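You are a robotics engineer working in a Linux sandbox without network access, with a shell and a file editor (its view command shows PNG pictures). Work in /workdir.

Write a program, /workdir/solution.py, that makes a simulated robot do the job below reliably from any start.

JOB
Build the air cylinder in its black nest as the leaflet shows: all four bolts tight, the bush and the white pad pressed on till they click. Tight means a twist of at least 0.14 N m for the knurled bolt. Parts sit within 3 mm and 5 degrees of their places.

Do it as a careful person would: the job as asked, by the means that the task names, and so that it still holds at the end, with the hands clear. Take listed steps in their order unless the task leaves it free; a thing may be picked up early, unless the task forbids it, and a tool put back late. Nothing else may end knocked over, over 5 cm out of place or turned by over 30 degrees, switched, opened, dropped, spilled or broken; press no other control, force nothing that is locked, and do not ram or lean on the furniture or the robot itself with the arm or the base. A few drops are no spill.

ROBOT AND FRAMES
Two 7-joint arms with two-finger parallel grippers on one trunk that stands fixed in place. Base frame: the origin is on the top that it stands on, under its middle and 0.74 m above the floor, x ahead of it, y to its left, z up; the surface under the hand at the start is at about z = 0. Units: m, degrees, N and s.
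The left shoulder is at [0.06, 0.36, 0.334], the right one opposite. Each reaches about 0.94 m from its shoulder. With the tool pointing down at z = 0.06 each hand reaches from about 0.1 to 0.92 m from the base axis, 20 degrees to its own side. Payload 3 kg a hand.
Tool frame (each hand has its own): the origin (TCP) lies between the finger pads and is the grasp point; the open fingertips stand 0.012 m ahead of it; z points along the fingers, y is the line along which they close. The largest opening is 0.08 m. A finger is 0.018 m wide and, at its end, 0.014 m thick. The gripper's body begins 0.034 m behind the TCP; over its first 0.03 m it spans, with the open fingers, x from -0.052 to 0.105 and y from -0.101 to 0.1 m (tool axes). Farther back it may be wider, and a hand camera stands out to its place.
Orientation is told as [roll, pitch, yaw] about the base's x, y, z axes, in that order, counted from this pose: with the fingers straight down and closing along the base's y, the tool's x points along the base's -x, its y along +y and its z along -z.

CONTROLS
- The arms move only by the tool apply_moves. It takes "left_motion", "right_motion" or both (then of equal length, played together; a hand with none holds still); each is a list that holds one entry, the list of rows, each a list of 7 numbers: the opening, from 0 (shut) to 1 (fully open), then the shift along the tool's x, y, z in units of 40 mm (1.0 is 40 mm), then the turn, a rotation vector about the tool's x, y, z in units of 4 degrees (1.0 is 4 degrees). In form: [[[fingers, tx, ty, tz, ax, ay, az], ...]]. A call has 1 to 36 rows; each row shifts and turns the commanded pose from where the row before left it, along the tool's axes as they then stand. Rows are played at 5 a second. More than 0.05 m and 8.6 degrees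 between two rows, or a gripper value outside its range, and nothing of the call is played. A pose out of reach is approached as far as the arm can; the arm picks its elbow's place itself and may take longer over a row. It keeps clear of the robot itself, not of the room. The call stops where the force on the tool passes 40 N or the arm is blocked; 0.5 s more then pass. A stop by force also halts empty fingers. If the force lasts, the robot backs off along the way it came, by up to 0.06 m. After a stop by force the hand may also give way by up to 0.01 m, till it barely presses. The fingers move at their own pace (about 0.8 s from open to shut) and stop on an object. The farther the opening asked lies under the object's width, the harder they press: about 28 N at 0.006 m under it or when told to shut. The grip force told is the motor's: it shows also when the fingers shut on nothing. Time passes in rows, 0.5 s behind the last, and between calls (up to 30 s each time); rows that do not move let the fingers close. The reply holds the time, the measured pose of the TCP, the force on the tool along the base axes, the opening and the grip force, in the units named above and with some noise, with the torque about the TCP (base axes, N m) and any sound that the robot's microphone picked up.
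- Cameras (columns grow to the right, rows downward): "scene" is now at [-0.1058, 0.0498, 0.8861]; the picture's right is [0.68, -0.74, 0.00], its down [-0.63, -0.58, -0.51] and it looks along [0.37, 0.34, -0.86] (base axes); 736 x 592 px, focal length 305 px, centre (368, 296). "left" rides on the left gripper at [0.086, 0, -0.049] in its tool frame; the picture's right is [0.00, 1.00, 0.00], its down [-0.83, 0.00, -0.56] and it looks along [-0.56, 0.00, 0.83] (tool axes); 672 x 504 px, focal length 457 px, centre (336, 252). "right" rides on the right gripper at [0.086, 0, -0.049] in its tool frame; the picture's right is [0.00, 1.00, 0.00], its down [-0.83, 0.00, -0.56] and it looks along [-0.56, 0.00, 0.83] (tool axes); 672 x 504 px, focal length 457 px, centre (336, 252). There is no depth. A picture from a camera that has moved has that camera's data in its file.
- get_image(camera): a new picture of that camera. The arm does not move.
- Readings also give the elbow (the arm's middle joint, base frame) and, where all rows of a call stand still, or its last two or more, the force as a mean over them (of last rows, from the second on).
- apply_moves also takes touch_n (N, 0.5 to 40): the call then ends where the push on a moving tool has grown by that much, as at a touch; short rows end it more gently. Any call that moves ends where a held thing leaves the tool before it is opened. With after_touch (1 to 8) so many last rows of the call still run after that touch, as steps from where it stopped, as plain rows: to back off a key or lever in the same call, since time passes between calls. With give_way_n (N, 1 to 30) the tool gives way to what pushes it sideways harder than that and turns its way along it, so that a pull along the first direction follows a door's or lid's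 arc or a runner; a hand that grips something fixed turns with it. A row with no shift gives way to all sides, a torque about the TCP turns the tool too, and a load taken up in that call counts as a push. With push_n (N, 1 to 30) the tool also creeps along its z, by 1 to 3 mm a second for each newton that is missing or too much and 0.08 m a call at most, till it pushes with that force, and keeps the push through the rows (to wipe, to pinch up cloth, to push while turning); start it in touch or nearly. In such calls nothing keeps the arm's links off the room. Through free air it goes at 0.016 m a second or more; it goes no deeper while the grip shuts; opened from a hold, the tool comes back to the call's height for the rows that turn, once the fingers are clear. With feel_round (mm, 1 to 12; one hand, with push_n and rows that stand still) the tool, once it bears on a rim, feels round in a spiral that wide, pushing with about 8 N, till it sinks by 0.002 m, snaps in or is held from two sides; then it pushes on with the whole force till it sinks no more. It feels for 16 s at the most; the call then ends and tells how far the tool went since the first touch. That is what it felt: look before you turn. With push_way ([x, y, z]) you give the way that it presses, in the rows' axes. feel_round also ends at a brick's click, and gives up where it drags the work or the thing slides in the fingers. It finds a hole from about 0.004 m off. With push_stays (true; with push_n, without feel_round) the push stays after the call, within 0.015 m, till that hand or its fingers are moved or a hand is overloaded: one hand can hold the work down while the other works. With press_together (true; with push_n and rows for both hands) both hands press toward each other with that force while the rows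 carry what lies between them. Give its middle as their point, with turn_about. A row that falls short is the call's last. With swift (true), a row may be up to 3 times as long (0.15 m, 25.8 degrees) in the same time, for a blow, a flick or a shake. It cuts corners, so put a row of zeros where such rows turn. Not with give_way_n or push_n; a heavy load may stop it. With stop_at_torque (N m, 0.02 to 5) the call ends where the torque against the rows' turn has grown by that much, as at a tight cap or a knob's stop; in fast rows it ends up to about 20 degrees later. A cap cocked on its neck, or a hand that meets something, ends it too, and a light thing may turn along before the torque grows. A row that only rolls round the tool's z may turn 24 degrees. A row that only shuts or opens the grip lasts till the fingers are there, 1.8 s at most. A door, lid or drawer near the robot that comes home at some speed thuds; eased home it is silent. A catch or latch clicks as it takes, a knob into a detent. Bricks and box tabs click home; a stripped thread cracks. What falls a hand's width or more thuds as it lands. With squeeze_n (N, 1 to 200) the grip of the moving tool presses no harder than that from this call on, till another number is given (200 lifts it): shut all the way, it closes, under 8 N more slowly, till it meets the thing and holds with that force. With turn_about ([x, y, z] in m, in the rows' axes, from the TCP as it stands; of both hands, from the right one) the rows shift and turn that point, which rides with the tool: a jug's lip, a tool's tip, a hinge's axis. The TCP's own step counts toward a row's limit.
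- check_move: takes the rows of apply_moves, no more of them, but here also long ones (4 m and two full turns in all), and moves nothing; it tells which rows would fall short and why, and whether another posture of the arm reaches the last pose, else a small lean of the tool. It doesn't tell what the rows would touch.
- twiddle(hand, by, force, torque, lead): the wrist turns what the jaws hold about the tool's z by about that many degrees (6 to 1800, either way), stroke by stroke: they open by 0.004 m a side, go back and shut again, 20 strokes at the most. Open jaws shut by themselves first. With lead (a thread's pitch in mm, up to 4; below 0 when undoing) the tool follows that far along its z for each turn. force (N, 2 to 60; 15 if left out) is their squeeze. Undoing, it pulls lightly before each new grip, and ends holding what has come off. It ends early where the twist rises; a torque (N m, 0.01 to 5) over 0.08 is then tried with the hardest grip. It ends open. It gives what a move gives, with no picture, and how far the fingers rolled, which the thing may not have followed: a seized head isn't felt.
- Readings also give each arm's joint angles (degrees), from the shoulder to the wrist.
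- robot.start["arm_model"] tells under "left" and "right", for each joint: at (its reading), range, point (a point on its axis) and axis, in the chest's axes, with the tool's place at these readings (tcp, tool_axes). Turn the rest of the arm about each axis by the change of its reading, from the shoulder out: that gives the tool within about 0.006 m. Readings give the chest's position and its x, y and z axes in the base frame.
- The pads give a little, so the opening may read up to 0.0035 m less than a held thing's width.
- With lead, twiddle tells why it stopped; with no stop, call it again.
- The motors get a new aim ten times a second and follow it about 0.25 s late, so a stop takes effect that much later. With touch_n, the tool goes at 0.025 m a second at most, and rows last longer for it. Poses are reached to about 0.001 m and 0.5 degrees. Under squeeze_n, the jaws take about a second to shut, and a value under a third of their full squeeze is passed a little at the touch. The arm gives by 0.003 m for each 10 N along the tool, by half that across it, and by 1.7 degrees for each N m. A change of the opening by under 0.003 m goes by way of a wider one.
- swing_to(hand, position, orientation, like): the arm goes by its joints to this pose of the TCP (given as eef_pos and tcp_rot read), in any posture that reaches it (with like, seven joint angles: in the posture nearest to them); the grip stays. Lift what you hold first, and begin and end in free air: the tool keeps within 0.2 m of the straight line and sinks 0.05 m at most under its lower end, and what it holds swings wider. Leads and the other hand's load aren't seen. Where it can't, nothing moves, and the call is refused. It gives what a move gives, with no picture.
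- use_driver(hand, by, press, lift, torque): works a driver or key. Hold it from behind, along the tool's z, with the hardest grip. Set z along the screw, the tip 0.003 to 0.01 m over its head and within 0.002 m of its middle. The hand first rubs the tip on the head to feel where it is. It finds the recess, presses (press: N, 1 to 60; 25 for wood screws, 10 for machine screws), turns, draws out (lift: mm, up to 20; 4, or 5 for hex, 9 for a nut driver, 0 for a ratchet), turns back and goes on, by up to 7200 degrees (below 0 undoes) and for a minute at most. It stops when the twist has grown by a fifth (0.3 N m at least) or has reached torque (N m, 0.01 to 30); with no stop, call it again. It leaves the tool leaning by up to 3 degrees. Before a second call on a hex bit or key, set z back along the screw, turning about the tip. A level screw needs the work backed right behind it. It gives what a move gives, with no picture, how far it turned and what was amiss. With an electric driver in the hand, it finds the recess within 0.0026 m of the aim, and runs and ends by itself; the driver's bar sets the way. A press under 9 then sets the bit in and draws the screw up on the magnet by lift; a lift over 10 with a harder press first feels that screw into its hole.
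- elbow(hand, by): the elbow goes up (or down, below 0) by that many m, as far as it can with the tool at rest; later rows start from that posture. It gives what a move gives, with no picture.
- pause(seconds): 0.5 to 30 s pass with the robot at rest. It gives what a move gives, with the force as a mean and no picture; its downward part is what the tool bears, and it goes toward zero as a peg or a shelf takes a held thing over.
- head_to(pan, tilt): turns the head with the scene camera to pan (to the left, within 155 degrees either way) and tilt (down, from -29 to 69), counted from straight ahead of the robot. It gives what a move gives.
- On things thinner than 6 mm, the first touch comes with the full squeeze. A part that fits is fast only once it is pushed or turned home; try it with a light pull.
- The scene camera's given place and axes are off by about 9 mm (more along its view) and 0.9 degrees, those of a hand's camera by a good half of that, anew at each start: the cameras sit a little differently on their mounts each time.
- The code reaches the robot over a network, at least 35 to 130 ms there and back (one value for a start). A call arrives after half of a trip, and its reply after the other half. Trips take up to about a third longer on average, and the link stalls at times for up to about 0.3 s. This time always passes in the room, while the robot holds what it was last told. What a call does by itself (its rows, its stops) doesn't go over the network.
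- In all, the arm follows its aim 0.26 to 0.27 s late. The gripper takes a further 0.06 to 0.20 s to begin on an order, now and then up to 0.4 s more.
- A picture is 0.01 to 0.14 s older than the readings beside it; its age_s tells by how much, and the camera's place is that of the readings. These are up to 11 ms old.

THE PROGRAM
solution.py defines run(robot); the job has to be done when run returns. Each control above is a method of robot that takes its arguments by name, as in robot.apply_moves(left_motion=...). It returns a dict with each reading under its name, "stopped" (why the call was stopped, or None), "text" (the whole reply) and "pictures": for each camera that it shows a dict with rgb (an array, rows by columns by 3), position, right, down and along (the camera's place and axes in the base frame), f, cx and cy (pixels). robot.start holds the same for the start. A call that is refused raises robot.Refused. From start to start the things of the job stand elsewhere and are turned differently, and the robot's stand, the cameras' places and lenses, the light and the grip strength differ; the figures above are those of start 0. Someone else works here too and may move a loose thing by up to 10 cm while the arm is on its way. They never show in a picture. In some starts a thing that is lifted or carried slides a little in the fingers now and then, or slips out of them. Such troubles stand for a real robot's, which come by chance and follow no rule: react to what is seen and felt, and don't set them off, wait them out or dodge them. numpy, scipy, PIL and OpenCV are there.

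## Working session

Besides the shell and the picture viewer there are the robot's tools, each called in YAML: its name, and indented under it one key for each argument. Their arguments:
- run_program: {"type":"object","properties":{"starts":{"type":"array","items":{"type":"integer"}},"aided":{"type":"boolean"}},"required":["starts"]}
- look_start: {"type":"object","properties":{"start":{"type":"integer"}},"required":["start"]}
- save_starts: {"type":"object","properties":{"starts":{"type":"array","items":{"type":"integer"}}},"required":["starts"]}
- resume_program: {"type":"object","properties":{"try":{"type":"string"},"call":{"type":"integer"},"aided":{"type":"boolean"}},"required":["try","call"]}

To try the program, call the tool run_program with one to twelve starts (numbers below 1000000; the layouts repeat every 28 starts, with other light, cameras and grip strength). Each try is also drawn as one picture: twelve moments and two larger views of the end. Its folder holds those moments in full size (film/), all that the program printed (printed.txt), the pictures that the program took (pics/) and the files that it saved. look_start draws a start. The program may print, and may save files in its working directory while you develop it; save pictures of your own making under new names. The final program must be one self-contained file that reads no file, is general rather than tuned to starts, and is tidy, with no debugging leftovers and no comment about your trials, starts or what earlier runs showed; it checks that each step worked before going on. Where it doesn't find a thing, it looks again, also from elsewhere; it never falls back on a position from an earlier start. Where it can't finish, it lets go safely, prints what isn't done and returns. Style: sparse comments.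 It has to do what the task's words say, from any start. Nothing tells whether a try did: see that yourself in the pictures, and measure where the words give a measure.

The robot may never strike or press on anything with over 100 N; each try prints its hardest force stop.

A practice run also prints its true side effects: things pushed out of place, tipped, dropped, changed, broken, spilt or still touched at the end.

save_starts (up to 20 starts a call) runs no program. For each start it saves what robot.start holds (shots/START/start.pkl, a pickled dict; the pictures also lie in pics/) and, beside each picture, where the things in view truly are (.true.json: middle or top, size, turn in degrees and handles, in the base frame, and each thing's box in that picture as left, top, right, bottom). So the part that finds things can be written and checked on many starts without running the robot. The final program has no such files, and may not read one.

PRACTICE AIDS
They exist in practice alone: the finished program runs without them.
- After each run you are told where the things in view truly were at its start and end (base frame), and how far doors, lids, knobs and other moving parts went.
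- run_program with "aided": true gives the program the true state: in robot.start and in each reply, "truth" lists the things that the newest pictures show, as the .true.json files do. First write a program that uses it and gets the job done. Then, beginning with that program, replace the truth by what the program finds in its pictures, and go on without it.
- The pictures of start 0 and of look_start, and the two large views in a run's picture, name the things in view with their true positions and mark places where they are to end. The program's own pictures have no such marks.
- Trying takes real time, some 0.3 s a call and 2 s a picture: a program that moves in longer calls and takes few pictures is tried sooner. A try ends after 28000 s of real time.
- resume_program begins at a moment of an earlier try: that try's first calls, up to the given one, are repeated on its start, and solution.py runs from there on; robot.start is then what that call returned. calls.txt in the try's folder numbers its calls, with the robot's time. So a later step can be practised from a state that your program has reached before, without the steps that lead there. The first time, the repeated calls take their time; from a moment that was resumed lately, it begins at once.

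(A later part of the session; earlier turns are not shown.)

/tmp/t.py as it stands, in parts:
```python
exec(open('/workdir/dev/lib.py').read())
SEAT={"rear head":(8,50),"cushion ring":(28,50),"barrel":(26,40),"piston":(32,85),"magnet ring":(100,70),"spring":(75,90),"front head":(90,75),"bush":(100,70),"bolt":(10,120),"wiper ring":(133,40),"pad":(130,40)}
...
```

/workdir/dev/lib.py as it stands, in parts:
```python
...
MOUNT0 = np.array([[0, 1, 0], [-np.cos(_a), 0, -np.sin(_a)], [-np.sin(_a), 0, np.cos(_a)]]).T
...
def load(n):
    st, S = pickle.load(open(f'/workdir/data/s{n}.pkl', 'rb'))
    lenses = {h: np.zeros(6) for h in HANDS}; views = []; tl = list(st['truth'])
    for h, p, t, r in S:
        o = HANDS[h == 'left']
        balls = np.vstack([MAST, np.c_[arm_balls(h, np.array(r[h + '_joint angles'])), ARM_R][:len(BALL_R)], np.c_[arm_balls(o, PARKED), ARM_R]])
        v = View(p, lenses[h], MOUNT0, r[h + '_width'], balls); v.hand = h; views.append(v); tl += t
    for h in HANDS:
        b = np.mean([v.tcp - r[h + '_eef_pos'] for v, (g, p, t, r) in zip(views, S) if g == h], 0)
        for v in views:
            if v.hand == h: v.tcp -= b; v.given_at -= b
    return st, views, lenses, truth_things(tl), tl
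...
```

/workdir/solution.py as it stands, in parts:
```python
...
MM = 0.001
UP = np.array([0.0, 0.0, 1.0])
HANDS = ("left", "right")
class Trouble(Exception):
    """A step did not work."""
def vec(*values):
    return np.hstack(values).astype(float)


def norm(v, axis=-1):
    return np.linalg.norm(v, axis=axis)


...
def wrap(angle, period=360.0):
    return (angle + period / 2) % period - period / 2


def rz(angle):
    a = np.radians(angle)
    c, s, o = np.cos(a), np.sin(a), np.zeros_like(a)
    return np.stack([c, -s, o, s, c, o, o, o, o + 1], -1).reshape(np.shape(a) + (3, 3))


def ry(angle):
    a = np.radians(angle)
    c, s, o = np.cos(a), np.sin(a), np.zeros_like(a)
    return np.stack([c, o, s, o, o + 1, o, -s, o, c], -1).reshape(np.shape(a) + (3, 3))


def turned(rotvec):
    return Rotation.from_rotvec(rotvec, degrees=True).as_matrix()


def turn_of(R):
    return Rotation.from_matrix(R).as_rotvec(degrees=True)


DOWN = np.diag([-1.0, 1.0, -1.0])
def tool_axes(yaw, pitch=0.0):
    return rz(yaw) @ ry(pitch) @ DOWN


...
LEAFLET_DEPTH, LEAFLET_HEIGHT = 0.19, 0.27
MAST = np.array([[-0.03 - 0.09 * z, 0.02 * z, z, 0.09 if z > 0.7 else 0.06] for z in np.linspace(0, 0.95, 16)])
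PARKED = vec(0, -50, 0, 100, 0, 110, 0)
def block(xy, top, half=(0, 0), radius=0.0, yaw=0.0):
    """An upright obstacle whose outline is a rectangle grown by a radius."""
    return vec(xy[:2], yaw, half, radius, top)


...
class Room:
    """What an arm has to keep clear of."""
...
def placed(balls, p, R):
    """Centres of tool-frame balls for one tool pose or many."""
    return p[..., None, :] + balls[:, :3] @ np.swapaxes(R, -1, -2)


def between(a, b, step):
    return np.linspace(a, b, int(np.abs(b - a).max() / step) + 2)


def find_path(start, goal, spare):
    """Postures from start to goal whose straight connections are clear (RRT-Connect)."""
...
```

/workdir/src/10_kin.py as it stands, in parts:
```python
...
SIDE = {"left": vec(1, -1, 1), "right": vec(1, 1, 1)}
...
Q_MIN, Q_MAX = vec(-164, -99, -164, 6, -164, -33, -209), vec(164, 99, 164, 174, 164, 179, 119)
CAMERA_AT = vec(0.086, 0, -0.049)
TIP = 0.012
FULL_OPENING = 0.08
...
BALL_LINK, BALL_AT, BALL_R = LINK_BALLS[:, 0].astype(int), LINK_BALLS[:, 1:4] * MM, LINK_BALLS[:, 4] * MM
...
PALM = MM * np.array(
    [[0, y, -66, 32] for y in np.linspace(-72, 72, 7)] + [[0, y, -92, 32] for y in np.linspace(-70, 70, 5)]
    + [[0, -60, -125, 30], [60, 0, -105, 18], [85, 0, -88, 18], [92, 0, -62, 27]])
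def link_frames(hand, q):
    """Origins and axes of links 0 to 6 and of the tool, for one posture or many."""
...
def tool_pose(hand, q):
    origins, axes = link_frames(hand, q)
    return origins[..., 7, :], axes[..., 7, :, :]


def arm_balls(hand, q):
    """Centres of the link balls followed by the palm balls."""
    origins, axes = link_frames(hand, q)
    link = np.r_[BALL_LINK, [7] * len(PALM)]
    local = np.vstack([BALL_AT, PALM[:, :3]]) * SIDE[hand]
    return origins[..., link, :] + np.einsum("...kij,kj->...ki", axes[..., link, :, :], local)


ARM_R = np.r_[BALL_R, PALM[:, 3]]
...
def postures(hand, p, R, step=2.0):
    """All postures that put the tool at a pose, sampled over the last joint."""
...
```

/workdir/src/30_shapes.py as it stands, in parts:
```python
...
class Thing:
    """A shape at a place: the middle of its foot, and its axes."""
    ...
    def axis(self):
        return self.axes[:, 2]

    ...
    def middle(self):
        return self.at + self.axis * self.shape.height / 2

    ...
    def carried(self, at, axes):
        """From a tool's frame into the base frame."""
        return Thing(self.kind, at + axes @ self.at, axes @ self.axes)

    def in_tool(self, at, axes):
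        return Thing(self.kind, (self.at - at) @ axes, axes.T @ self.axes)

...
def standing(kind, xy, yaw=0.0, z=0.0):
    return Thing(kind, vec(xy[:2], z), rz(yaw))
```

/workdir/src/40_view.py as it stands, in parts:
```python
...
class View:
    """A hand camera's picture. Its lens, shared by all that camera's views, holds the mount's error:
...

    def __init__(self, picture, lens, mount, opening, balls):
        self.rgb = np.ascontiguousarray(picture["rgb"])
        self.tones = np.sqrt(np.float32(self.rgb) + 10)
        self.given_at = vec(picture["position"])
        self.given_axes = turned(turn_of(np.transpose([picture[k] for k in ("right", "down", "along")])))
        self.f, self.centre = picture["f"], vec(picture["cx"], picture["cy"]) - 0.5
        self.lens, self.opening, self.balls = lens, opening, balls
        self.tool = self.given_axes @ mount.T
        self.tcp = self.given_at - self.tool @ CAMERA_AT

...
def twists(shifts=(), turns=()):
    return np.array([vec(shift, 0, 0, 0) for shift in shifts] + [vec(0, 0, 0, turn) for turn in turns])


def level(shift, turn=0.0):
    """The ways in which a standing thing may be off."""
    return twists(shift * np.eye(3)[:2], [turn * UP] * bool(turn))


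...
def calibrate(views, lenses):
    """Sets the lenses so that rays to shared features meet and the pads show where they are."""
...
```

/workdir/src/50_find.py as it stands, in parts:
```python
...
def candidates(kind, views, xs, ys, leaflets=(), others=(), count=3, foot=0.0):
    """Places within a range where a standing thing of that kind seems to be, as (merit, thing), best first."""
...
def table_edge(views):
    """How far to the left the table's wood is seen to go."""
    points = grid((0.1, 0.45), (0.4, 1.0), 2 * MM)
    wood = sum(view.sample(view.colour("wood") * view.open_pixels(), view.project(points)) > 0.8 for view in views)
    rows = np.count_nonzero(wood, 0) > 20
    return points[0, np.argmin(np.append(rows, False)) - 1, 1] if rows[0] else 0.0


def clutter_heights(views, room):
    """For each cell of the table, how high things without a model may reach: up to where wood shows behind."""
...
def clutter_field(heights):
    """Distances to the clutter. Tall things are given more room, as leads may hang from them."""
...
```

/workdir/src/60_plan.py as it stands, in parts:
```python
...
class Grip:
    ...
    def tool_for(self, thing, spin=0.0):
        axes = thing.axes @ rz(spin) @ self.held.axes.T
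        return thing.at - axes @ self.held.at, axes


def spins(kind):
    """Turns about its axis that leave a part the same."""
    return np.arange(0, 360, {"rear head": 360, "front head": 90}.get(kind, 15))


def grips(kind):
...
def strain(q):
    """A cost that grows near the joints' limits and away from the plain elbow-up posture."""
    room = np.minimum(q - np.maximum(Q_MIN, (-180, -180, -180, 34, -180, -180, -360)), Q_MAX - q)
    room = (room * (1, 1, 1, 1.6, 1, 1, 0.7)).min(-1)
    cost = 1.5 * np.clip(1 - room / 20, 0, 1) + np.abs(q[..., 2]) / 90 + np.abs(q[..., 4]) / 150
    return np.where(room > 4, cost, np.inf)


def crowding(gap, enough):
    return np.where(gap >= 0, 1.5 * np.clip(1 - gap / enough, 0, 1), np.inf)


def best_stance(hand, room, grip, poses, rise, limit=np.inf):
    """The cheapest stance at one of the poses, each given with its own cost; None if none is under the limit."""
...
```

```bash
cd /workdir && cp /tmp/t.py dev/plan0.py && cat > src/70_arm.py <<'E'
# ---------------------------------------------------------------- driving an arm

class Arm:
    """One arm with its gripper and camera. The readings are shared with the other arm."""

    def __init__(self, robot, hand, readings):
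        self.robot, self.hand, self.readings = robot, hand, readings
        self.opening, self.held, self.lens = FULL_OPENING, None, np.zeros(6)
        self.bias = []

    @property
    def q(self):
        return vec(self.readings[self.hand + "_joint angles"])

    @property
    def at(self):
        return vec(self.readings[self.hand + "_eef_pos"])

    @property
    def axes(self):
        return Rotation.from_euler("xyz", self.readings[self.hand + "_tcp_rot"], degrees=True).as_matrix() @ DOWN

    @property
    def width(self):
        return self.readings[self.hand + "_width"]

    @property
    def force(self):
        return vec(self.readings[self.hand + "_force"])

    @property
    def load(self):
        return self.held.carried(self.at, self.axes)

    def balls(self):
        return np.c_[arm_balls(self.hand, self.q), ARM_R]

    def call(self, control, **arguments):
        reply = getattr(self.robot, control)(**arguments)
        self.readings.update(reply)
        return reply

    def play(self, rows, **options):
        rows = [[float(self.opening / FULL_OPENING), *map(float, row)] for row in rows]
        return self.call("apply_moves", **{self.hand + "_motion": [rows]}, **options)

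    def go(self, at, axes=None, speed=0.12, rest=0, **options):
        """Straight to a pose."""
        shift, turn = at - self.at, turn_of(self.axes.T @ (self.axes if axes is None else axes))
        count = min(int(max(norm(shift) / speed * 5, norm(turn) / 6)) + 1, 36 - rest)
        rows = [vec(shift @ self.axes @ turned(turn * k / count) / 0.04, turn / 4) / count for k in range(count)]
        return self.play(rows + [np.zeros(6)] * rest, **options)

    def settle(self, at, axes, within=0.25 * MM, lever=0.02):
        """Trims the pose till a point that far down the tool is within a distance sideways."""
        for _ in range(5):
            off = at - self.at + lever * (axes - self.axes)[:, 2]
            if norm(off * (1, 1, 0.4)) < within and norm(turn_of(self.axes.T @ axes)) < 0.4:
                break
            if self.go(at, axes, speed=0.05, rest=1)["stopped"]:
                raise Trouble(f"the {self.hand} hand met something")

    def grip(self, opening, **options):
        self.opening = min(opening, FULL_OPENING)
        return self.play([np.zeros(6)] * 2, **options)

    def swing(self, goal, room):
        """By a clear path of short joint moves to a posture."""
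        fingers = [[0, side * (self.width / 2 + 9 * MM), z, 14 * MM] for side in (1, -1) for z in (0, -0.02)]
        balls = np.vstack([PALM * vec(SIDE[self.hand], 1), fingers] + ([self.held.balls()[::2]] if self.held else []))

        def spare(q):
            centres = placed(balls, *tool_pose(self.hand, q))
            gap = np.minimum(room.gap(centres, balls[:, 3]), (centres[..., 2] - balls[:, 3]).min(-1))
            return np.minimum(room.spare(self.hand, q), gap - 0.015)

        path = find_path(self.q, goal, spare)
        if path is None:
            raise Trouble(f"the {self.hand} arm finds no clear way")
        for node in path:
            elbow = link_frames(self.hand, between(self.q, node, 3))[0][:, 3]
            count = int(max(norm(np.diff(elbow, axis=0)).sum() / 0.07, np.abs(node - self.q).max() / 70)) + 1
            for q in np.linspace(self.q, node, count + 1)[1:]:
                at, axes = tool_pose(self.hand, q)
                angles = Rotation.from_matrix(axes @ DOWN).as_euler("xyz", degrees=True)
                reply = self.call("swing_to", hand=self.hand, position=at.tolist(), orientation=angles.tolist(),
                                  like=q.tolist())
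                if reply["stopped"]:
                    raise Trouble(f"the {self.hand} arm was stopped on its way")

    def picture(self, others):
        self.call("pause", seconds=0.5)
        picture = self.robot.get_image(camera=self.hand)["pictures"][self.hand]
        self.bias.append(picture["position"] - self.at - self.axes @ CAMERA_AT)
        picture = dict(picture, position=picture["position"] - np.median(self.bias, 0))
        return View(picture, self.lens, self.width, np.vstack([others, self.balls()[:len(BALL_R)]]))


E
cat > src/80_job.py <<'E'
# ---------------------------------------------------------------- the job

@dataclass
class Step:
    """Heights of the part's foot in mm: where it ends, where the hand lets go, and where it first meets the work."""
    kind: str
    guide: str
    seat: float
    release: float
    meets: float
    corner: int = None


STEPS = [
    Step("rear head", "nest", 8, 8, 18),
    Step("cushion ring", "rear head", 22, 28, 28),
    Step("barrel", "rear head", 26, 26, 32),
    Step("piston", "barrel", 32, 32, 96),
    Step("magnet ring", "piston", 46, 110, 144),
    Step("spring", "piston", 55, 84, 144),
    Step("front head", "piston", 90, 90, 144),
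    Step("bush", "piston", 100, 100, 144),
    *[Step("bolt", "front head", 10, 10, 112, corner) for corner in range(4)],
    Step("wiper ring", "piston", 121, 132, 144),
    Step("pad", "piston", 130, 130, 144),
]
HOVER = 0.07


class Job:
    def __init__(self, robot):
        readings = dict(robot.start)
        self.arms = {hand: Arm(robot, hand, readings) for hand in HANDS}
        reach = np.vstack([arm.balls() for arm in self.arms.values()])
        reach = (reach[:, :2] + reach[:, 3:]).max(0)
        self.base = Room(reach[1], reach[0] + 0.02, blocks=(block((0.55, 0), LEAFLET_HEIGHT + 0.02, (0.3, 1)),))
        self.things, self.built = [], {}

    def other(self, hand):
        return self.arms[HANDS[hand == "left"]]

    def room(self, hand, without=(), parked=False):
        other = self.other(hand)
        balls = np.c_[arm_balls(other.hand, PARKED if parked else other.q), ARM_R + 0.01]
        blocks = [b for thing in self.things if thing not in without for b in thing.blocks()]
        return replace(self.base, blocks=(*self.base.blocks, *blocks), balls=np.vstack([MAST, balls]))

    def swing(self, hand, posture):
        other = self.other(hand)
        if np.abs(other.q - PARKED).max() > 6:
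            other.swing(PARKED, self.room(other.hand))
        self.arms[hand].swing(posture, self.room(hand))

    def look(self, hand):
        return self.arms[hand].picture(np.vstack([MAST, self.other(hand).balls()]))

    def views_from(self, hand, places):
        """Pictures from those of the camera places (x, y, z, yaw, pitch) that the arm reaches."""
        views = []
        for *eye, yaw, pitch in places:
            axes = tool_axes(yaw, pitch)
            q = postures(hand, eye - axes @ CAMERA_AT, axes, 4.0)
            if len(q):
                cost = (strain(q) + crowding(self.room(hand, parked=True).spare(hand, q), 0.02)
                        + norm(q - self.arms[hand].q) / 90)
                if np.isfinite(cost.min()):
                    self.swing(hand, q[cost.argmin()])
                    views.append(self.look(hand))
        return views

    def survey(self):
        for arm in self.arms.values():
            arm.go(arm.at + 0.1 * UP - 0.3 * max(arm.at[0] - 0.4, 0) * vec(1, 0, 0))
        views = self.views_from("left", [(0.28, 0.36, 0.48, 0, 34)])
        for x, yaw, pitch in (0.34, -60, 5), (0.3, 20, 24), (0.25, 0, 34):
            self.base.left_wall = wall = max(table_edge(views) - 0.015, self.base.left_wall)
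            views += self.views_from("left", [(x, wall - 0.16, 0.45, yaw, pitch)])
        views += self.views_from("left", [(0.37, wall - 0.36, 0.44, 0, 44), (0.34, wall - 0.56, 0.42, 60, 5),
                                          (0.25, 0.12, 0.48, 0, 34)])
        views += self.views_from("right", [(0.3, -0.42, 0.5, 0, 34), (0.25, -0.1, 0.48, 0, 34), (0.32, 0.2, 0.48, 0, 34),
                                           (0.34, 0.22, 0.42, -40, 5), (0.39, 0.1, 0.44, 20, 44),
                                           (0.36, 0, 0.42, 70, 5)])
        calibrate(views, [arm.lens for arm in self.arms.values()])
        wall = table_edge(views)
        nest = candidates("nest", views, (0.05, 0.6), (-0.3, wall))[0][1]
        leaflet = candidates("leaflet", views, (0.3, 0.65), (nest.at[1] - 0.35, wall))[0][1]
        self.base = Room(wall - 3 * MM, leaflet.at[0] + LEAFLET_DEPTH, (leaflet,))
        self.things, self.built = [nest], {"nest": nest}
        for kind in list(LOOKS)[2:]:
            count = sum(step.kind == kind for step in STEPS)
            found = candidates(kind, views, (0.02, 0.62), (nest.at[1] - 0.52, wall), (leaflet,), self.things,
                               count + 2, BOLT_FOOT * (kind == "bolt"))
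            self.things += [pair[1] for pair in found[:count]]
        bolts = np.array([thing.at for thing in self.things if thing.kind == "bolt"])
        row = np.linalg.svd(bolts - bolts.mean(0))[2][0]
        self.things.append(standing("bolt block", bolts.mean(0), np.degrees(np.arctan2(row[1], row[0]))))
        self.base.clutter = clutter_field(clutter_heights(views, replace(self.room("left"), balls=MAST)))

    def goal(self, step, height):
        guide = self.built.get("rear head", self.built["nest"])
        offset = np.zeros(3) if step.corner is None else vec(BOLT_HOLES[step.corner], 0) * MM
        return standing(step.kind, guide.at + guide.axes @ offset, guide.yaw, height * MM)

    def plan(self, step, part):
        goal = self.goal(step, step.release)
        rise = max(thing.top[2] for thing in self.built.values()) + 0.025 - goal.at[2]
        best, limit = None, np.inf
        for grip, hand in itertools.product(grips(part.kind), HANDS):
            put = best_stance(hand, self.room(hand, [part, *self.built.values()], True), grip,
                              [(*grip.tool_for(goal, spin), grip.cost) for spin in spins(part.kind)], rise, limit)
            take = put and best_stance(hand, self.room(hand, [part], True), grip,
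                                       [(*grip.tool_for(part, spin), put.cost) for spin in spins(part.kind)], HOVER, limit)
            if take:
                best, limit = (take, put), take.cost
        return best

    def take(self, part, stance):
        arm, grip = self.arms[stance.hand], stance.grip
        arm.grip(FULL_OPENING)
        self.swing(arm.hand, stance.posture)
        seen, contrast = fit(part, [self.look(arm.hand)], level(3 * MM, 3 * ("head" in part.kind)), [t for t in self.things if t is not part])
        turn = seen.axes @ part.axes.T
        at, axes = seen.at + turn @ (stance.at - part.at), turn @ stance.axes
        arm.opening = grip.width + FINGER_PLAY
        arm.go(at + 0.012 * UP + HOLDS[part.kind][0] * MM * UP, axes)
        arm.go(at, axes, touch_n=6)
        arm.settle(at, axes)
        arm.held = seen.in_tool(arm.at, arm.axes)
        arm.held.at[1] -= arm.held.middle[1]
        arm.grip(0)
        self.things.remove(part)
        arm.go(arm.at + stance.rise * UP, axes, speed=0.06)
        self.check_held(arm, self.look(arm.hand))

    def check_held(self, arm, view):
        held = arm.held.carried(view.tcp, view.tool)
        x, y, z = view.tool.T
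        doubts = twists([2 * MM * x, 1 * MM * z, 0.7 * MM * y], [3 * y, 1 * x, 1 * z])[[0, 3, 1, 2, 4, 5]]
        doubts[:, :3] += np.cross(np.radians(doubts[:, 3:]), held.middle - view.tcp)
        held, contrast = fit(held, [view], doubts, self.things)
        arm.held = held.in_tool(view.tcp, view.tool)
        return held

    def put(self, step, stance):
        arm = self.arms[stance.hand]
        self.swing(arm.hand, stance.posture)
        for above in (8, 3):
            view = self.look(arm.hand)
            held = self.check_held(arm, view)
            guide = self.built[step.guide]
            seen, contrast = fit(guide, [view], level(2.5 * MM, 2 * (step.guide not in ("piston", "barrel"))), [t for t in self.things if t is not guide] + [held])
            guide.at, guide.axes = seen.at, seen.axes
            goal = self.goal(step, step.meets + above)
            offset = np.zeros(3) if step.corner is None else vec(BOLT_HOLES[step.corner], 0) * MM
            goal.at[:2] = (guide.top + guide.axes @ offset)[:2]
            spin = wrap(goal.yaw - held.yaw, 90) * ("head" in step.kind)
            axes = rz(spin) @ turned(np.degrees(np.cross(held.axis, UP))) @ view.tool
            at = goal.at - axes @ arm.held.at
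            arm.settle(at, axes, lever=arm.held.at[2])
        self.look(arm.hand)
        reply = arm.go(at + (step.release - 4 * (step.release == step.seat) - step.meets - above) * MM * UP, axes, speed=0.02, touch_n=5)
        if step.release == step.seat:
            self.look(arm.hand)
            reply = arm.play([np.zeros(6)] * 10, push_n=25 if step.kind in ("bush", "pad") else 8, push_way=(-UP @ arm.axes).tolist())
        self.look(arm.hand)
        if step.kind == "bolt":
            for _ in range(2):
                reply = arm.call("twiddle", hand=arm.hand, by=1800, force=20, torque=0.17, lead=1.0)
        done = arm.load
        arm.grip(arm.width + 0.008)
        arm.held = None
        arm.go(stance.at + stance.rise * UP)
        done = standing(step.kind, done.at, goal.yaw, step.seat * MM)
        self.things.append(done)
        self.built[step.kind + str(step.corner or "")] = done
        self.look(arm.hand)

    def do(self, step):
        part = next(t for t in self.things if t.kind == step.kind and t not in self.built.values())
        take, put = self.plan(step, part)
        self.take(part, take)
        self.put(step, put)


def run(robot):
    job = Job(robot)
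    job.survey()
    for step in STEPS:
        job.do(step)
E
python - <<'E'
s=open('src/40_view.py').read()
s=s.replace("picture, lens, mount, opening, balls","picture, lens, opening, balls").replace("self.given_axes @ mount.T","self.given_axes @ CAMERA_AXES.T")
open('src/40_view.py','w').write(s)
s=open('src/10_kin.py').read()
s=s.replace("CAMERA_AT = vec(0.086, 0, -0.049)","CAMERA_AT, CAMERA_AXES = vec(0.086, 0, -0.049), ry(-34.09) @ rz(90.0)")
open('src/10_kin.py','w').write(s)
s=open('dev/lib.py').read().replace("lenses[h], MOUNT0,","lenses[h],")+"assert np.allclose(MOUNT0, CAMERA_AXES)\n"
open('dev/lib.py','w').write(s)
E
cat > dev/hook.py <<'E'


# ======== development hooks
import pickle, time, traceback, sys, os
np.set_printoptions(suppress=True, precision=1, linewidth=200)
_log = open('log.txt', 'w'); _rec = open('rec.pkl', 'wb'); _N = [0]; _V = [0]; _last = {}
def LOG(*a): print(*a, file=_log, flush=True)
def REC(*a): pickle.dump(a, _rec); _rec.flush()
def _t(t): return (t.kind, t.at.copy(), t.axes.copy())
def _s(t): return f'{t.kind} {t.at*1000} yaw {t.yaw:.1f} lean {np.degrees(t.axis[:2])}'
class Proxy:
    def __init__(s, r): s.r = r; s.start = r.start; s.Refused = r.Refused
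    def __getattr__(s, name):
        def f(**k):
            _N[0] += 1
            try: rep = getattr(s.r, name)(**k)
            except s.r.Refused as e: LOG(_N[0], name, 'REFUSED', e, k.get('like') and np.round(k['like'])); raise
            h = k.get('hand') or k.get('camera') or ('left' if 'left_motion' in k else 'right' if 'right_motion' in k else None)
            if name == 'get_image': _last['truth'] = rep.get('truth'); return rep
            if not h: return rep
            std = ('stopped', 'text', 'clock', 'pictures', 'truth', 'chest', 'head pan', 'left_', 'right_')
            extra = {a: b for a, b in rep.items() if not a.startswith(std)}
            q = np.array(rep[h + '_joint angles']); rows = k.pop(h + '_motion', None)
            arg = f"dq {np.abs(q - k['like']).max():.0f}" if name == 'swing_to' else str({a: np.round(b, 2).tolist() for a, b in k.items() if a != 'hand'})[1:-1]
            if rows: r = np.array(rows[0]); arg += f' o{r[-1,0]*80:.0f} d{r[:,1:4].sum(0)*40} r{r[:,4:].sum(0)*4}'
            LOG(f"  {_N[0]} {rep['clock']:.0f}s {name[:5]} {h[0]} {arg} -> {np.array(rep[h+'_eef_pos'])*1000} {np.array(rep[h+'_tcp_rot'])} F{np.array(rep[h+'_force'])} w{rep[h+'_width']*1000:.1f} q{q.round().astype(int)}", (rep['stopped'] or '')[:110], extra or '')
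            return rep
        return f
_view0 = View.__init__
def _view(s, picture, lens, opening, balls):
    _view0(s, picture, lens, opening, balls); s.id = _N[0]
    REC('view', s.id, dict(picture, rgb=cv2.imencode('.png', s.rgb)[1]), lens.copy(), opening, balls, _last.get('truth'))
View.__init__ = _view
_fit0 = fit
def fit(thing, views, doubts, others=(), **k):
    r = _fit0(thing, views, doubts, others, **k)
    if len(views) < 5 and thing.kind != 'pads':
        REC('fit', _t(thing), [v.id for v in views], doubts, [_t(o) for o in others], _t(r[0]), r[1], sys._getframe(1).f_code.co_name)
        tr = [t for t in _last.get('truth') or [] if t['name'].endswith(thing.kind)]
        tr = min(tr, key=lambda t: norm(t['centre'] - r[0].middle)) if tr else None
        LOG('fit', sys._getframe(1).f_code.co_name, [v.id for v in views], _s(r[0]), 'moved', (r[0].at - thing.at) * 1000, f'c {r[1]:.2f}', f"TRUE {np.array(tr['centre'])*1000} z{tr['foot_top_z']} yaw {tr['yaw']} tilt {tr['tilt']}" if tr else '')
    return r
def _trace(name):
    f0 = getattr(Job, name)
    def f(s, *a, **k):
        LOG('>>', name, *[_s(x) if isinstance(x, Thing) else f'stance {x.hand} {x.at*1000} {Rotation.from_matrix(x.axes @ DOWN).as_euler("xyz", degrees=True)} q{x.posture.round()} cost {x.cost:.1f}' if isinstance(x, Stance) else x if isinstance(x, (Step, str)) else '' for x in a])
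        try: return f0(s, *a, **k)
        except Trouble as e: LOG('!! TROUBLE in', name, e); raise
    setattr(Job, name, f)
for _n in ('take', 'put', 'set_down', 'tighten', 'search', 'press', 'verify', 'drag', 'nudge'):
    if hasattr(Job, _n): _trace(_n)
def _dump(job):
    b = job.base
    return dict(base=(b.left_wall, b.front_wall, [_t(l) for l in b.leaflets], np.float16(b.clutter)), things=[_t(t) for t in job.things], built={k: job.things.index(t) for k, t in job.built.items()},
                arms={h: (a.lens, a.bias, a.opening) for h, a in job.arms.items()}, calls=_N[0])
_do0, _survey0, _run0 = Job.do, Job.survey, run
def _do(s, step):
    k = STEPS.index(step)
    if k < _last.get('from', 0): return
    pickle.dump(_dump(s), open(f'state{k}.pkl', 'wb')); LOG(f'==== step {k} {step.kind} after call {_N[0]} real {time.time() - _last["t0"]:.0f}')
    if k > UNTIL: raise SystemExit
    return _do0(s, step)
def _survey(s):
    if not RESUME:
        _survey0(s); REC('lens', {h: a.lens for h, a in s.arms.items()}); LOG('lens', *[a.lens * [1e3, 1e3, 1e3, 10, 10, 10] for a in s.arms.values()]); return
    d = pickle.load(open(f'/workdir/runs/{RESUME[0]}/state{RESUME[1]}.pkl', 'rb')); _last['from'] = RESUME[1]; _N[0] = d['calls']
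    b = d['base']; s.base = Room(b[0], b[1], tuple(Thing(*l) for l in b[2]), clutter=np.float32(b[3])); s.things = [Thing(*t) for t in d['things']]; s.built = {k: s.things[i] for k, i in d['built'].items()}
    for h, a in s.arms.items(): a.lens, a.bias, a.opening = d['arms'][h]
Job.do, Job.survey = _do, _survey
def run(robot):
    _last['t0'] = time.time()
    try: _run0(Proxy(robot))
    except SystemExit: pass
    except Exception: LOG(traceback.format_exc()); print(traceback.format_exc()[-300:])
    LOG('END real', time.time() - _last['t0'])
E
cat > dev/mk.sh <<'E'
#!/bin/bash
# mk.sh [until] [resume_dir step] ; mk.sh final
cd /workdir
if [ "$1" = final ]; then cat src/*.py > solution.py; else
{ cat src/*.py dev/hook.py; echo "UNTIL = ${1:-99}"; if [ -n "$2" ]; then echo "RESUME = ('$2', $3)"; else echo "RESUME = None"; fi; [ -n "$4" ] && cat $4; } > solution.py; fi
python -m pyflakes solution.py 2>/dev/null | grep -v -E "redefinition|os'"; python -m py_compile solution.py
E
chmod +x dev/mk.sh; python dev/lib.py; dev/mk.sh 8
```

```text
(no output)
```

run_program:
  starts: [121,112]
  aided: true

```text
start 121: the program ran to its end; ended at 10 s after 7 calls; force stops 0; side effects: none; picture: runs/017_start121/film.png
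truly, at the start (base frame, m): rear head middle [0.289, 0.391, 0.012], turned -115.0 degrees; cushion ring middle [0.234, 0.228, 0.005], turned 32.0 degrees; cylinder barrel middle [0.279, 0.151, 0.035], turned 96.0 degrees; piston middle [0.428, 0.217, 0.056], turned -28.0 degrees; magnet ring middle [0.462, 0.293, 0.005], turned -173.0 degrees; front head middle [0.088, 0.222, 0.011], turned -13.0 degrees; wiper ring middle [0.441, 0.352, 0.005], turned -144.0 degrees; guide bush middle [0.161, 0.045, 0.011], turned 82.0 degrees; clamp pad middle [0.209, 0.103, 0.011], turned -103.0 degrees; knurled bolt middle [0.409, 0.156, 0.067], turned 86.0 degrees; knurled bolt middle [0.406, 0.111, 0.067], turned 86.0 degrees; knurled bolt middle [0.403, 0.066, 0.067], turned 86.0 degrees; knurled bolt middle [0.402, 0.02, 0.067], turned 86.0 degrees; leaflet middle [0.594, 0.305, 0.133], turned -90.0 degrees; bolt block middle [0.405, 0.088, 0.028], turned -94.0 degrees; spark guard middle [0.36, -0.107, 0.029], turned -86.0 degrees
truly, at the end (base frame, m): rear head middle [0.289, 0.391, 0.012], turned -115.0 degrees; cushion ring middle [0.234, 0.228, 0.005], turned 32.0 degrees; cylinder barrel middle [0.279, 0.151, 0.035], turned 96.0 degrees; piston middle [0.428, 0.217, 0.056], turned -28.0 degrees; magnet ring middle [0.462, 0.293, 0.005], turned -173.0 degrees; front head middle [0.088, 0.222, 0.011], turned -13.0 degrees; wiper ring middle [0.441, 0.352, 0.005], turned -144.0 degrees; guide bush middle [0.161, 0.045, 0.011], turned 82.0 degrees; clamp pad middle [0.209, 0.103, 0.011], turned -103.0 degrees; knurled bolt middle [0.409, 0.156, 0.067], turned 86.0 degrees; knurled bolt middle [0.406, 0.111, 0.067], turned 86.0 degrees; knurled bolt middle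 [0.403, 0.066, 0.067], turned 86.0 degrees; knurled bolt middle [0.402, 0.02, 0.067], turned 86.0 degrees; leaflet middle [0.594, 0.305, 0.133], turned -90.0 degrees
 File "solution.py", line 1109, in swing
    self.arms[hand].swing(posture, self.room(hand))
    ~~~~~~~~~~~~~~~~~~~~~^^^^^^^^^^^^^^^^^^^^^^^^^^
  File "solution.py", line 1038, in swing
    raise Trouble(f"the {self.hand} arm finds no clear way")
<run_path>.Trouble: the left arm finds no clear way

start 112: the program ran to its end; ended at 558 s after 482 calls; force stops 0; side effects: none; picture: runs/017_start112/film.png
truly, at the start (base frame, m): cushion ring middle [0.42, 0.61, 0.005], turned 142.0 degrees; cylinder barrel middle [0.265, 0.58, 0.035], turned 174.0 degrees; piston middle [0.357, 0.616, 0.056], turned -27.0 degrees; return spring middle [0.358, 0.563, 0.02], turned -76.0 degrees; wiper ring middle [0.192, 0.305, 0.005], turned -6.0 degrees; guide bush middle [0.433, 0.4, 0.011], turned -18.0 degrees; clamp pad middle [0.269, 0.267, 0.011], turned -99.0 degrees; knurled bolt middle [0.358, 0.328, 0.067], turned 103.0 degrees; knurled bolt middle [0.368, 0.283, 0.067], turned 103.0 degrees; knurled bolt middle [0.378, 0.24, 0.067], turned 103.0 degrees; knurled bolt middle [0.389, 0.196, 0.067], turned 103.0 degrees; leaflet middle [0.587, 0.552, 0.133], turned -91.0 degrees; leaflet middle [0.584, -0.21, 0.133], turned -90.0 degrees; spark guard middle [0.36, 0.093, 0.029], turned -86.0 degrees; end stop middle [0.3, 0.075, 0.018], turned 90.0 degrees; bolt block middle [0.373, 0.262, 0.028], turned -77.0 degrees
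truly, at the end (base frame, m): rear head middle [0.322, 0.465, 0.02], turned -90.0 degrees; cushion ring middle [0.46, 0.52, 0.005], turned 156.0 degrees; cylinder barrel middle [0.33, 0.465, 0.061], turned 124.0 degrees; piston middle [0.33, 0.465, 0.082], turned -133.0 degrees; front head middle [0.33, 0.465, 0.101], turned 80.0 degrees; wiper ring middle [0.192, 0.305, 0.005], turned -6.0 degrees; guide bush middle [0.33, 0.465, 0.112], turned -28.0 degrees; clamp pad middle [0.269, 0.267, 0.011], turned -99.0 degrees; knurled bolt middle [0.358, 0.328, 0.067], turned 103.0 degrees; knurled bolt middle [0.367, 0.565, 0.01], turned -6.0 degrees; knurled bolt middle [0.378, 0.24, 0.067], turned 103.0 degrees; knurled bolt middle [0.389, 0.196, 0.067], turned 103.0 degrees; leaflet middle [0.587, 0.552, 0.133], turned -91.0 degrees; bolt block middle [0.373, 0.262, 0.028], turned -77.0 degrees
```

```bash
cd /workdir && cat runs/017_start121/log.txt | head -8 | cut -c1-200; grep -v -E "swing|pause" runs/017_start112/log.txt | sed -n 1,62p | sed -e 's/  */ /g' | cut -c1-260
```

```text
  1 2s apply l  o80 d[   0.    0. -100.] r[0. 0. 0.] -> [344.7 392.8 395.8] [ 0.  -0.1  0. ] F[-0.3 -1.1  0.5] w80.4 q[  5 -52  -8 152  -7  79   1]  {"left joints allow a turn about the tool's z of": 
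  2 3s apply r  o80 d[  63.4    0.  -100. ] r[0. 0. 0.] -> [547.1  13.4 438.3] [0. 0. 0.] F[ 0.  -0.1 -0.4] w79.8 q[31 10  7 91 -1 80 38]  {"right joints allow a turn about the tool's z of": [80.0, -2
  3 4s swing r dq 2 -> [541.2 -81.  533.9] [ 1.2 -3.9  0. ] F[1.  0.  0.1] w79.8 q[27 -2  4 92 -1 86 30]  
  4 6s swing r dq 1 -> [ 504.3 -170.5  613.7] [ 1.5 -7.8 -0.3] F[ 0.5 -0.2 -0.5] w79.8 q[ 18 -14   5  94   0  92  23]  
  5 7s swing r dq 0 -> [ 441.9 -252.6  677.8] [  1.7 -12.1  -0.5] F[-0.8 -0.3 -0.1] w79.8 q[ 12 -26   3  96   0  98  15]  
  6 8s swing r dq 0 -> [ 360.4 -315.4  722.3] [  1.2 -15.9  -0.4] F[-0.5 -0.6 -0.6] w79.8 q[  6 -38   2  98   0 104   8]  
  7 10s swing r dq 0 -> [ 265.9 -359.   745.9] [  0.1 -20.    0.1] F[-0.3 -0.3 -0.1] w79.8 q[  0 -50   0 100   0 110   0]  
Traceback (most recent call last):
lens [-1.7 2.4 5.1 0.3 -0.7 2.8] [-0.1 1.3 1.5 -0.3 0.1 1.6]
==== step 0 rear head after call 59 real 86
>> take rear head [180. 618.3 0. ] yaw -40.4 lean [0. 0.] stance left [180. 618.3 24. ] [ 0. 0. -40.4] q[ 51. 76. -84. 169. 93. 75. -158.] cost 4.7
 60 78s apply l o80 d[0. 0. 0.] r[0. 0. 0.] -> [265.5 359.4 745.3] [ -0.1 -20.1 0. ] F[-0.8 -0.2 0.9] w80.1 q[ 0 -50 0 100 0 110 0] {"left joints allow a turn about the tool's z of": [310.0, -180.0]}
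fit take [79] rear head [180.5 617.8 0. ] yaw -40.3 lean [0. 0.] moved [ 0.5 -0.5 0. ] c 0.46 TRUE [175. 623. 12.] z[0.0, 0.024] yaw -130.0 tilt 0
 80 103s apply l o70 d[-0.4 0.1 46.1] r[ 0.1 0. -0.2] -> [180.7 617.8 47.9] [ 0. 0. -40.] F[-0.8 -0.4 -0.4] w70.2 q[ 45 72 -74 166 101 68 -160] {"left joints allow a turn about the tool's z of": [50.0, -280.0]}
 81 104s apply l 'touch_n': 6 o70 d[ 0.1 -0.1 23.9] r[0. 0. 0.3] -> [180.2 617.3 23.5] [ -0.1 0. -40.5] F[0. 0.6 0.4] w70.2 q[ 43 73 -68 164 106 68 -162] {"left joints allow a turn about the tool's z of": [50.0, -280.0]}
 82 105s apply l o70 d[ 0.1 0.6 -0.5] r[-0.1 -0. -0.2] -> [180.9 617.9 24.7] [ -0.1 0. -40.5] F[-0.4 0.3 -0.6] w70.2 q[ 43 73 -68 164 106 68 -162] {"left joints allow a turn about the tool's z of": [50.0, -280.0]}
 83 106s apply l o70 d[ 0.2 -0.3 0.7] r[-0.1 -0. -0.2] -> [180.3 618.5 23.5] [ -0.1 0. -40. ] F[-0.2 -0.7 -0.6] w70.2 q[ 42 73 -68 164 106 68 -162] {"left joints allow a turn about the tool's z of": [50.0, -280.0]}
 84 107s apply l o70 d[-0.6 -0.4 -0.5] r[-0.1 0. 0.3] -> [180.9 617.8 23.8] [ -0.1 0. -40.5] F[ 0.6 -0.1 -0.4] w70.2 q[ 42 73 -68 164 106 68 -162] {"left joints allow a turn about the tool's z of": [50.0, -280.0]}
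 85 108s apply l o70 d[ 0.3 -0.3 -0.2] r[-0.1 -0. -0.2] -> [180.1 617.1 24.4] [ 0.4 -0.1 -40.5] F[ 0.6 0.3 -0.1] w70.2 q[ 43 73 -68 165 107 68 -162] {"left joints allow a turn about the tool's z of": [50.0, -280.0]}
 86 109s apply l o70 d[0.1 0.8 0.4] r[ 0.4 0.1 -0.2] -> [180.4 618.5 24.3] [ -0.1 0. -40. ] F[0.1 0.1 0.3] w70.2 q[ 42 73 -68 164 106 68 -162] {"left joints allow a turn about the tool's z of": [50.0, -280.0]}
 87 110s apply l o0 d[0. 0. 0.] r[0. 0. 0.] -> [180.5 618.5 24.3] [ 0. 0. -40.] F[ 1.2 0.1 -0.2] w57.8 q[ 42 73 -68 164 106 68 -162] {"left joints allow a turn about the tool's z of": [50.0, -280.0]}
 88 112s apply l o0 d[ 0. 0. -70.] r[0. 0. 0.3] -> [180.1 618. 94.7] [ 0. 0. -40.4] F[ 0.3 0.4 -2.3] w57.8 q[ 50 72 -85 168 91 72 -158] {"left joints allow a turn about the tool's z of": [50.0, -270.0]}
fit check_held [90] rear head [180.8 617.5 70.1] yaw -40.8 lean [-0. 0.1] moved [ 0.1 -0.2 -0.2] c 0.34 TRUE [175. 623. 82.] z[0.07, 0.094] yaw -131.0 tilt 0
>> put Step(kind='rear head', guide='nest', seat=8, release=8, meets=18, corner=None) stance left [329.3 465. 32. ] [0. 0. 0.1] q[ -45. 19. 31. 146. 150. -20. -167.] cost 2.1
fit check_held [105] rear head [330. 464.5 42.6] yaw -0.4 lean [-0. -0.1] moved [ 0. 0. -0.1] c 0.36 TRUE [322. 465. 55.] z[0.043, 0.067] yaw -90.0 tilt 0
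fit put [105] nest [330.2 465.5 0. ] yaw 0.1 lean [0. 0.] moved [0.8 0.5 0. ] c 0.30 
 106 135s apply l o0 d[-0.1 0.7 16.5] r[ 0.1 -0.1 -0.5] -> [330.7 464.9 51.1] [0. 0. 0.5] F[-0.1 0. -2.7] w57.8 q[ -43 22 30 146 144 -18 -159] {"left joints allow a turn about the tool's z of": [90.0, -300.0]}
 107 136s apply l o0 d[1.3 0.6 0.5] r[ 0.1 -0.1 0. ] -> [329.3 465.2 50.4] [0. 0. 0.5] F[ 0.1 0.8 -3. ] w57.8 q[ -43 22 30 146 143 -18 -158] {"left joints allow a turn about the tool's z of": [90.0, -300.0]}
fit check_held [109] rear head [330.2 465.1 26.1] yaw 0.0 lean [-0. -0.] moved [-0. -0.1 0. ] c 0.38 TRUE [322. 465. 38.] z[0.026, 0.05] yaw -90.0 tilt 0
fit put [109] nest [330.2 465.8 0. ] yaw 0.3 lean [0. 0.] moved [0. 0.3 0. ] c 0.31 
 110 138s apply l o0 d[-0.1 0.7 4.7] r[ 0. -0.1 -0.2] -> [328.7 466.7 45.5] [0. 0. 0.5] F[-0.2 -0.1 -2.7] w57.8 q[ -42 22 29 146 142 -18 -157] {"left joints allow a turn about the tool's z of": [90.0, -300.0]}
 111 139s apply l o0 d[-0.7 -0.9 -0.1] r[ 0. -0.1 -0.2] -> [329.5 466.1 45.3] [-0.3 -0.4 1. ] F[-0.6 0.9 -1.8] w57.8 q[ -42 22 30 146 143 -17 -158] {"left joints allow a turn about the tool's z of": [90.0, -300.0]}
 112 140s apply l o0 d[ 0.1 -0.3 -0.3] r[-0.3 0.3 0.3] -> [328.8 465.6 46. ] [0. 0. 0.5] F[ 0.3 0.6 -1.8] w57.8 q[ -41 22 29 146 142 -18 -157] {"left joints allow a turn about the tool's z of": [90.0, -300.0]}
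 113 141s apply l o0 d[-0.6 0.2 0.4] r[ 0. -0.1 -0.2] -> [330.2 465.5 45.4] [0. 0. 1.] F[ 0.3 0.6 -1.8] w57.8 q[ -41 22 29 146 142 -18 -157] {"left joints allow a turn about the tool's z of": [90.0, -300.0]}
 114 142s apply l o0 d[ 0.8 0.4 -0.2] r[ 0. -0.1 0.3] -> [329. 466.1 45.1] [0. 0. 0.5] F[ 0.1 1. -2.1] w57.8 q[ -41 22 29 146 142 -18 -157] {"left joints allow a turn about the tool's z of": [90.0, -300.0]}
 117 145s apply l 'touch_n': 5 o0 d[-0.4 -0.3 16.5] r[ 0. -0.1 -0.2] -> [329.2 465.3 32.4] [0. 0. 0.6] F[ 0.5 -0.3 -2. ] w57.8 q[ -37 24 26 146 140 -16 -154] stopped in row 5 (left hand): the force on the tool changed by as much as was asked; the commanded pos
 120 149s apply l 'push_n': 8, 'push_way': [0.0, 0.0, 1.0] o0 d[0. 0. 0.] r[0. 0. 0.] -> [329.4 465.5 32.4] [-0.1 -0.1 0.4] F[ 1.8 -6.8 8.6] w57.8 q[ -37 24 26 146 139 -16 -154] {"left joints allow a turn about the tool's z of": [90.0, -300.0]}
 123 152s apply l o66 d[0. 0. 0.] r[0. 0. 0.] -> [329.3 465.4 32.4] [0. 0. 0.7] F[ 0.5 -0.3 0. ] w65.6 q[ -37 24 26 146 139 -16 -153] {"left joints allow a turn about the tool's z of": [90.0, -300.0]}
 124 152s apply l o66 d[ -0. -0.4 -34.6] r[0. 0. 0.] -> [329.2 465. 64.7] [0.1 0. 0.6] F[-1.6 1. 0.6] w65.6 q[ -48 20 36 147 144 -20 -160] {"left joints allow a turn about the tool's z of": [80.0, -300.0]}
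==== step 1 cushion ring after call 126 real 257
>> take cushion ring [420.2 609.7 0. ] yaw 0.0 lean [0. 0.] stance left [420.2 609.7 17. ] [ 0. 0. 30.] q[-34. 11. -1. 149. 0. 20. -5.] cost 3.7
 127 155s apply l o80 d[0. 0. 0.] r[0. 0. 0.] -> [329.2 464.9 64.7] [0. 0. 0.7] F[-0.8 -0.8 0.2] w79.9 q[ -49 20 36 146 145 -20 -160] {"left joints allow a turn about the tool's z of": [80.0, -300.0]}
fit take [132] cushion ring [420.5 609.9 0. ] yaw 0.0 lean [0. 0.] moved [0.2 0.2 0. ] c 0.44 TRUE [420. 610. 5.] z[0.0, 0.01] yaw 142.0 tilt 0
 133 164s apply l o38 d[-0.5 0. 52.8] r[-0. 0.2 -0.2] -> [421.3 608.8 34.8] [-0.1 0.3 30.2] F[-0.1 0.3 0.1] w38.6 q[-34 21 -1 147 2 12 -6] {"left joints allow a turn about the tool's z of": [250.0, -170.0]}
 134 165s apply l 'touch_n': 6 o38 d[ 0.1 1.4 17.8] r[-0.1 -0.3 0.2] -> [420.5 610.5 16.2] [ 0. -0.2 30.2] F[ 0. 0.3 -0.5] w38.6 q[-34 24 -1 146 2 9 -6] {"left joints allow a turn about the tool's z of": [250.0, -170.0]}
 135 166s apply l o38 d[ 0.3 -0.5 -0.8] r[0. 0.2 0.2] -> [420.6 610.8 17.3] [ 0. -0.2 29.7] F[-0.3 -0.7 -0.1] w38.6 q[-34 24 -1 146 2 10 -6] {"left joints allow a turn about the tool's z of": [250.0, -170.0]}
 136 167s apply l o38 d[ 0.5 -0.7 0.3] r[-0. 0.2 -0.3] -> [420.3 609.1 16.9] [-0.2 0.3 30.2] F[ 0.9 -0.6 -0.4] w38.6 q[-34 24 0 146 2 10 -6] {"left joints allow a turn about the tool's z of": [250.0, -170.0]}
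 137 168s apply l o38 d[-0.6 0.6 -0.1] r[-0.2 -0.3 0.2] -> [420.3 610.3 16.8] [ 0.2 0. 30. ] F[ 0.4 0.5 -0.5] w38.6 q[-33 24 -1 146 2 10 -6] {"left joints allow a turn about the tool's z of": [250.0, -170.0]}
 138 169s apply l o38 d[ 0. -0.4 -0.2] r[0.2 0. 0. ] -> [420.4 610.2 16.8] [ 0.2 0. 29.9] F[-0.1 0.7 0.4] w38.6 q[-33 24 -1 146 2 10 -6] {"left joints allow a turn about the tool's z of": [250.0, -170.0]}
 139 170s apply l o38 d[ 0.1 -0.3 -0.2] r[ 0.2 0. -0.1] -> [420.4 608.7 17. ] [-0.2 -0.1 29.9] F[0.2 0.4 0. ] w38.6 q[-34 24 0 146 2 10 -6] {"left joints allow a turn about the tool's z of": [250.0, -170.0]}
 140 171s apply l o0 d[0. 0. 0.] r[0. 0. 0.] -> [420.4 608.8 16.9] [-0.2 -0.1 29.9] F[-0.9 0.5 -0.1] w0.1 q[-34 24 0 146 2 10 -6] {"left joints allow a turn about the tool's z of": [250.0, -170.0]}
 141 173s apply l o0 d[ -0.1 -0.1 -70. ] r[-0.2 0.1 -0.1] -> [419.1 609.8 87.5] [ 0.1 0.4 30. ] F[ 0.3 -0.7 0.4] w0.1 q[-33 11 -2 149 0 20 -5] {"left joints allow a turn about the tool's z of": [250.0, -170.0]}
fit check_held [143] cushion ring [420.4 610.6 71. ] yaw -0.0 lean [ 0.3 -0.2] moved [0.5 0.4 0.1] c 0.07 TRUE [460. 520. 5.] z[0.0, 0.01] yaw 156.0 tilt 0
>> put Step(kind='cushion ring', guide='rear head', seat=22, release=28, meets=28, corner=None) stance left [330.2 465.5 45. ] [ 0. 0. 75.3] q[ 4. 18. -33. 145. -152. -21. -158.] cost 2.1
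fit check_held [150] cushion ring [330. 464.8 56.8] yaw 45.4 lean [0.2 0.2] moved [-0.4 -1.7 -0.4] c 0.35 TRUE [460. 520. 5.] z[0.0, 0.01] yaw 156.0 tilt 0
fit put [150] rear head [330.1 465.8 8. ] yaw 0.3 lean [0. 0.] moved [-0.1 0.3 0. ] c 0.41 TRUE [322. 465. 20.] z[0.008, 0.032] yaw -90.0 tilt 0
 151 185s apply l o0 d[-1.2 0.1 20.5] r[ 0.1 -0.3 0.1] -> [330. 465.5 52.8] [-0.3 -0.3 75.3] F[-0.7 0. 0. ] w0.1 q[ -3 21 -26 146 -149 -18 -162] {"left joints allow a turn about the tool's z of": [60.0, -320.0]}
 152 186s apply l o0 d[-0.8 -0. -0.5] r[-0.1 0.2 0. ] -> [330.7 466.6 54. ] [-0.3 -0.2 75.3] F[-0.5 0.4 0.1] w0.1 q[ -3 21 -27 145 -149 -18 -162] {"left joints allow a turn about the tool's z of": [60.0, -320.0]}
 153 187s apply l o0 d[0.4 0.4 0.7] r[-0.1 0.1 0. ] -> [330. 467.3 53. ] [ 0. 0.2 75.3] F[-0.3 0.3 -0.6] w0.1 q[ -3 21 -26 145 -149 -18 -163] {"left joints allow a turn about the tool's z of": [60.0, -320.0]}
 154 188s apply l o0 d[ 0.9 -0.5 -0.3] r[ 0.2 -0.3 0. ] -> [330. 465.6 52.8] [-0.3 -0.2 75.3] F[1.1 0.3 1.1] w0.1 q[ -3 21 -26 146 -149 -18 -162] {"left joints allow a turn about the tool's z of": [60.0, -320.0]}
 155 189s apply l o0 d[-0.7 -0. -0.5] r[-0.1 0.1 0. ] -> [330.6 466.4 53.7] [-0.3 -0.2 75.3] F[0.4 0. 0.8] w0.1 q[ -3 21 -27 145 -149 -18 -162] {"left joints allow a turn about the tool's z of": [60.0, -320.0]}
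fit check_held [157] cushion ring [330.7 466.7 37. ] yaw 45.4 lean [-0.2 -0.4] moved [0.1 0.7 0.2] c 0.10 TRUE [460. 520. 5.] z[0.0, 0.01] yaw 156.0 tilt 0
fit put [157] rear head [330.2 465.8 8. ] yaw 0.3 lean [0. 0.] moved [ 0.1 -0. 0. ] c 0.39 TRUE [322. 465. 20.] z[0.008, 0.032] yaw -90.0 tilt 0
 158 191s apply l o0 d[0.9 0.2 5.5] r[-0.1 0.3 0. ] -> [329.7 466. 48.2] [-0.1 0.2 75.3] F[0. 0.1 0.1] w0.1 q[ -4 22 -25 145 -148 -18 -163] {"left joints allow a turn about the tool's z of": [60.0, -320.0]}
 159 192s apply l o0 d[ 0.2 -0.6 0. ] r[ 0.1 -0.1 0. ] -> [330.5 465.4 48.3] [-0.1 0.2 75.3] F[ 0.5 0.6 -0.4] w0.1 q[ -4 22 -25 145 -148 -18 -163] {"left joints allow a turn about the tool's z of": [60.0, -320.0]}
 160 193s apply l o0 d[-0.2 0.4 0.1] r[ 0.1 -0.1 0. ] -> [330. 465.8 48.2] [-0.3 -0.2 74.9] F[-0.6 0. -0.2] w0.1 q[ -4 21 -25 145 -148 -17 -164] {"left joints allow a turn about the tool's z of": [60.0, -320.0]}
 161 194s apply l o0 d[ 0. -0.2 0. ] r[-0.1 0.3 -0.4] -> [329.9 465.8 47.7] [ 0. 0.3 75.5] F[ 0.4 -0.6 -0.9] w0.1 q[ -4 22 -25 145 -148 -18 -163] {"left joints allow a turn about the tool's z of": [60.0, -320.0]}
 162 195s apply l o0 d[ 0. -0.3 -0.5] r[ 0.2 -0.2 0.2] -> [330.6 465.2 47.9] [-0.2 -0.1 75. ] F[0.4 0.4 0.6] w0.1 q[ -4 22 -25 145 -148 -17 -163] {"left joints allow a turn about the tool's z of": [60.0, -320.0]}
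```

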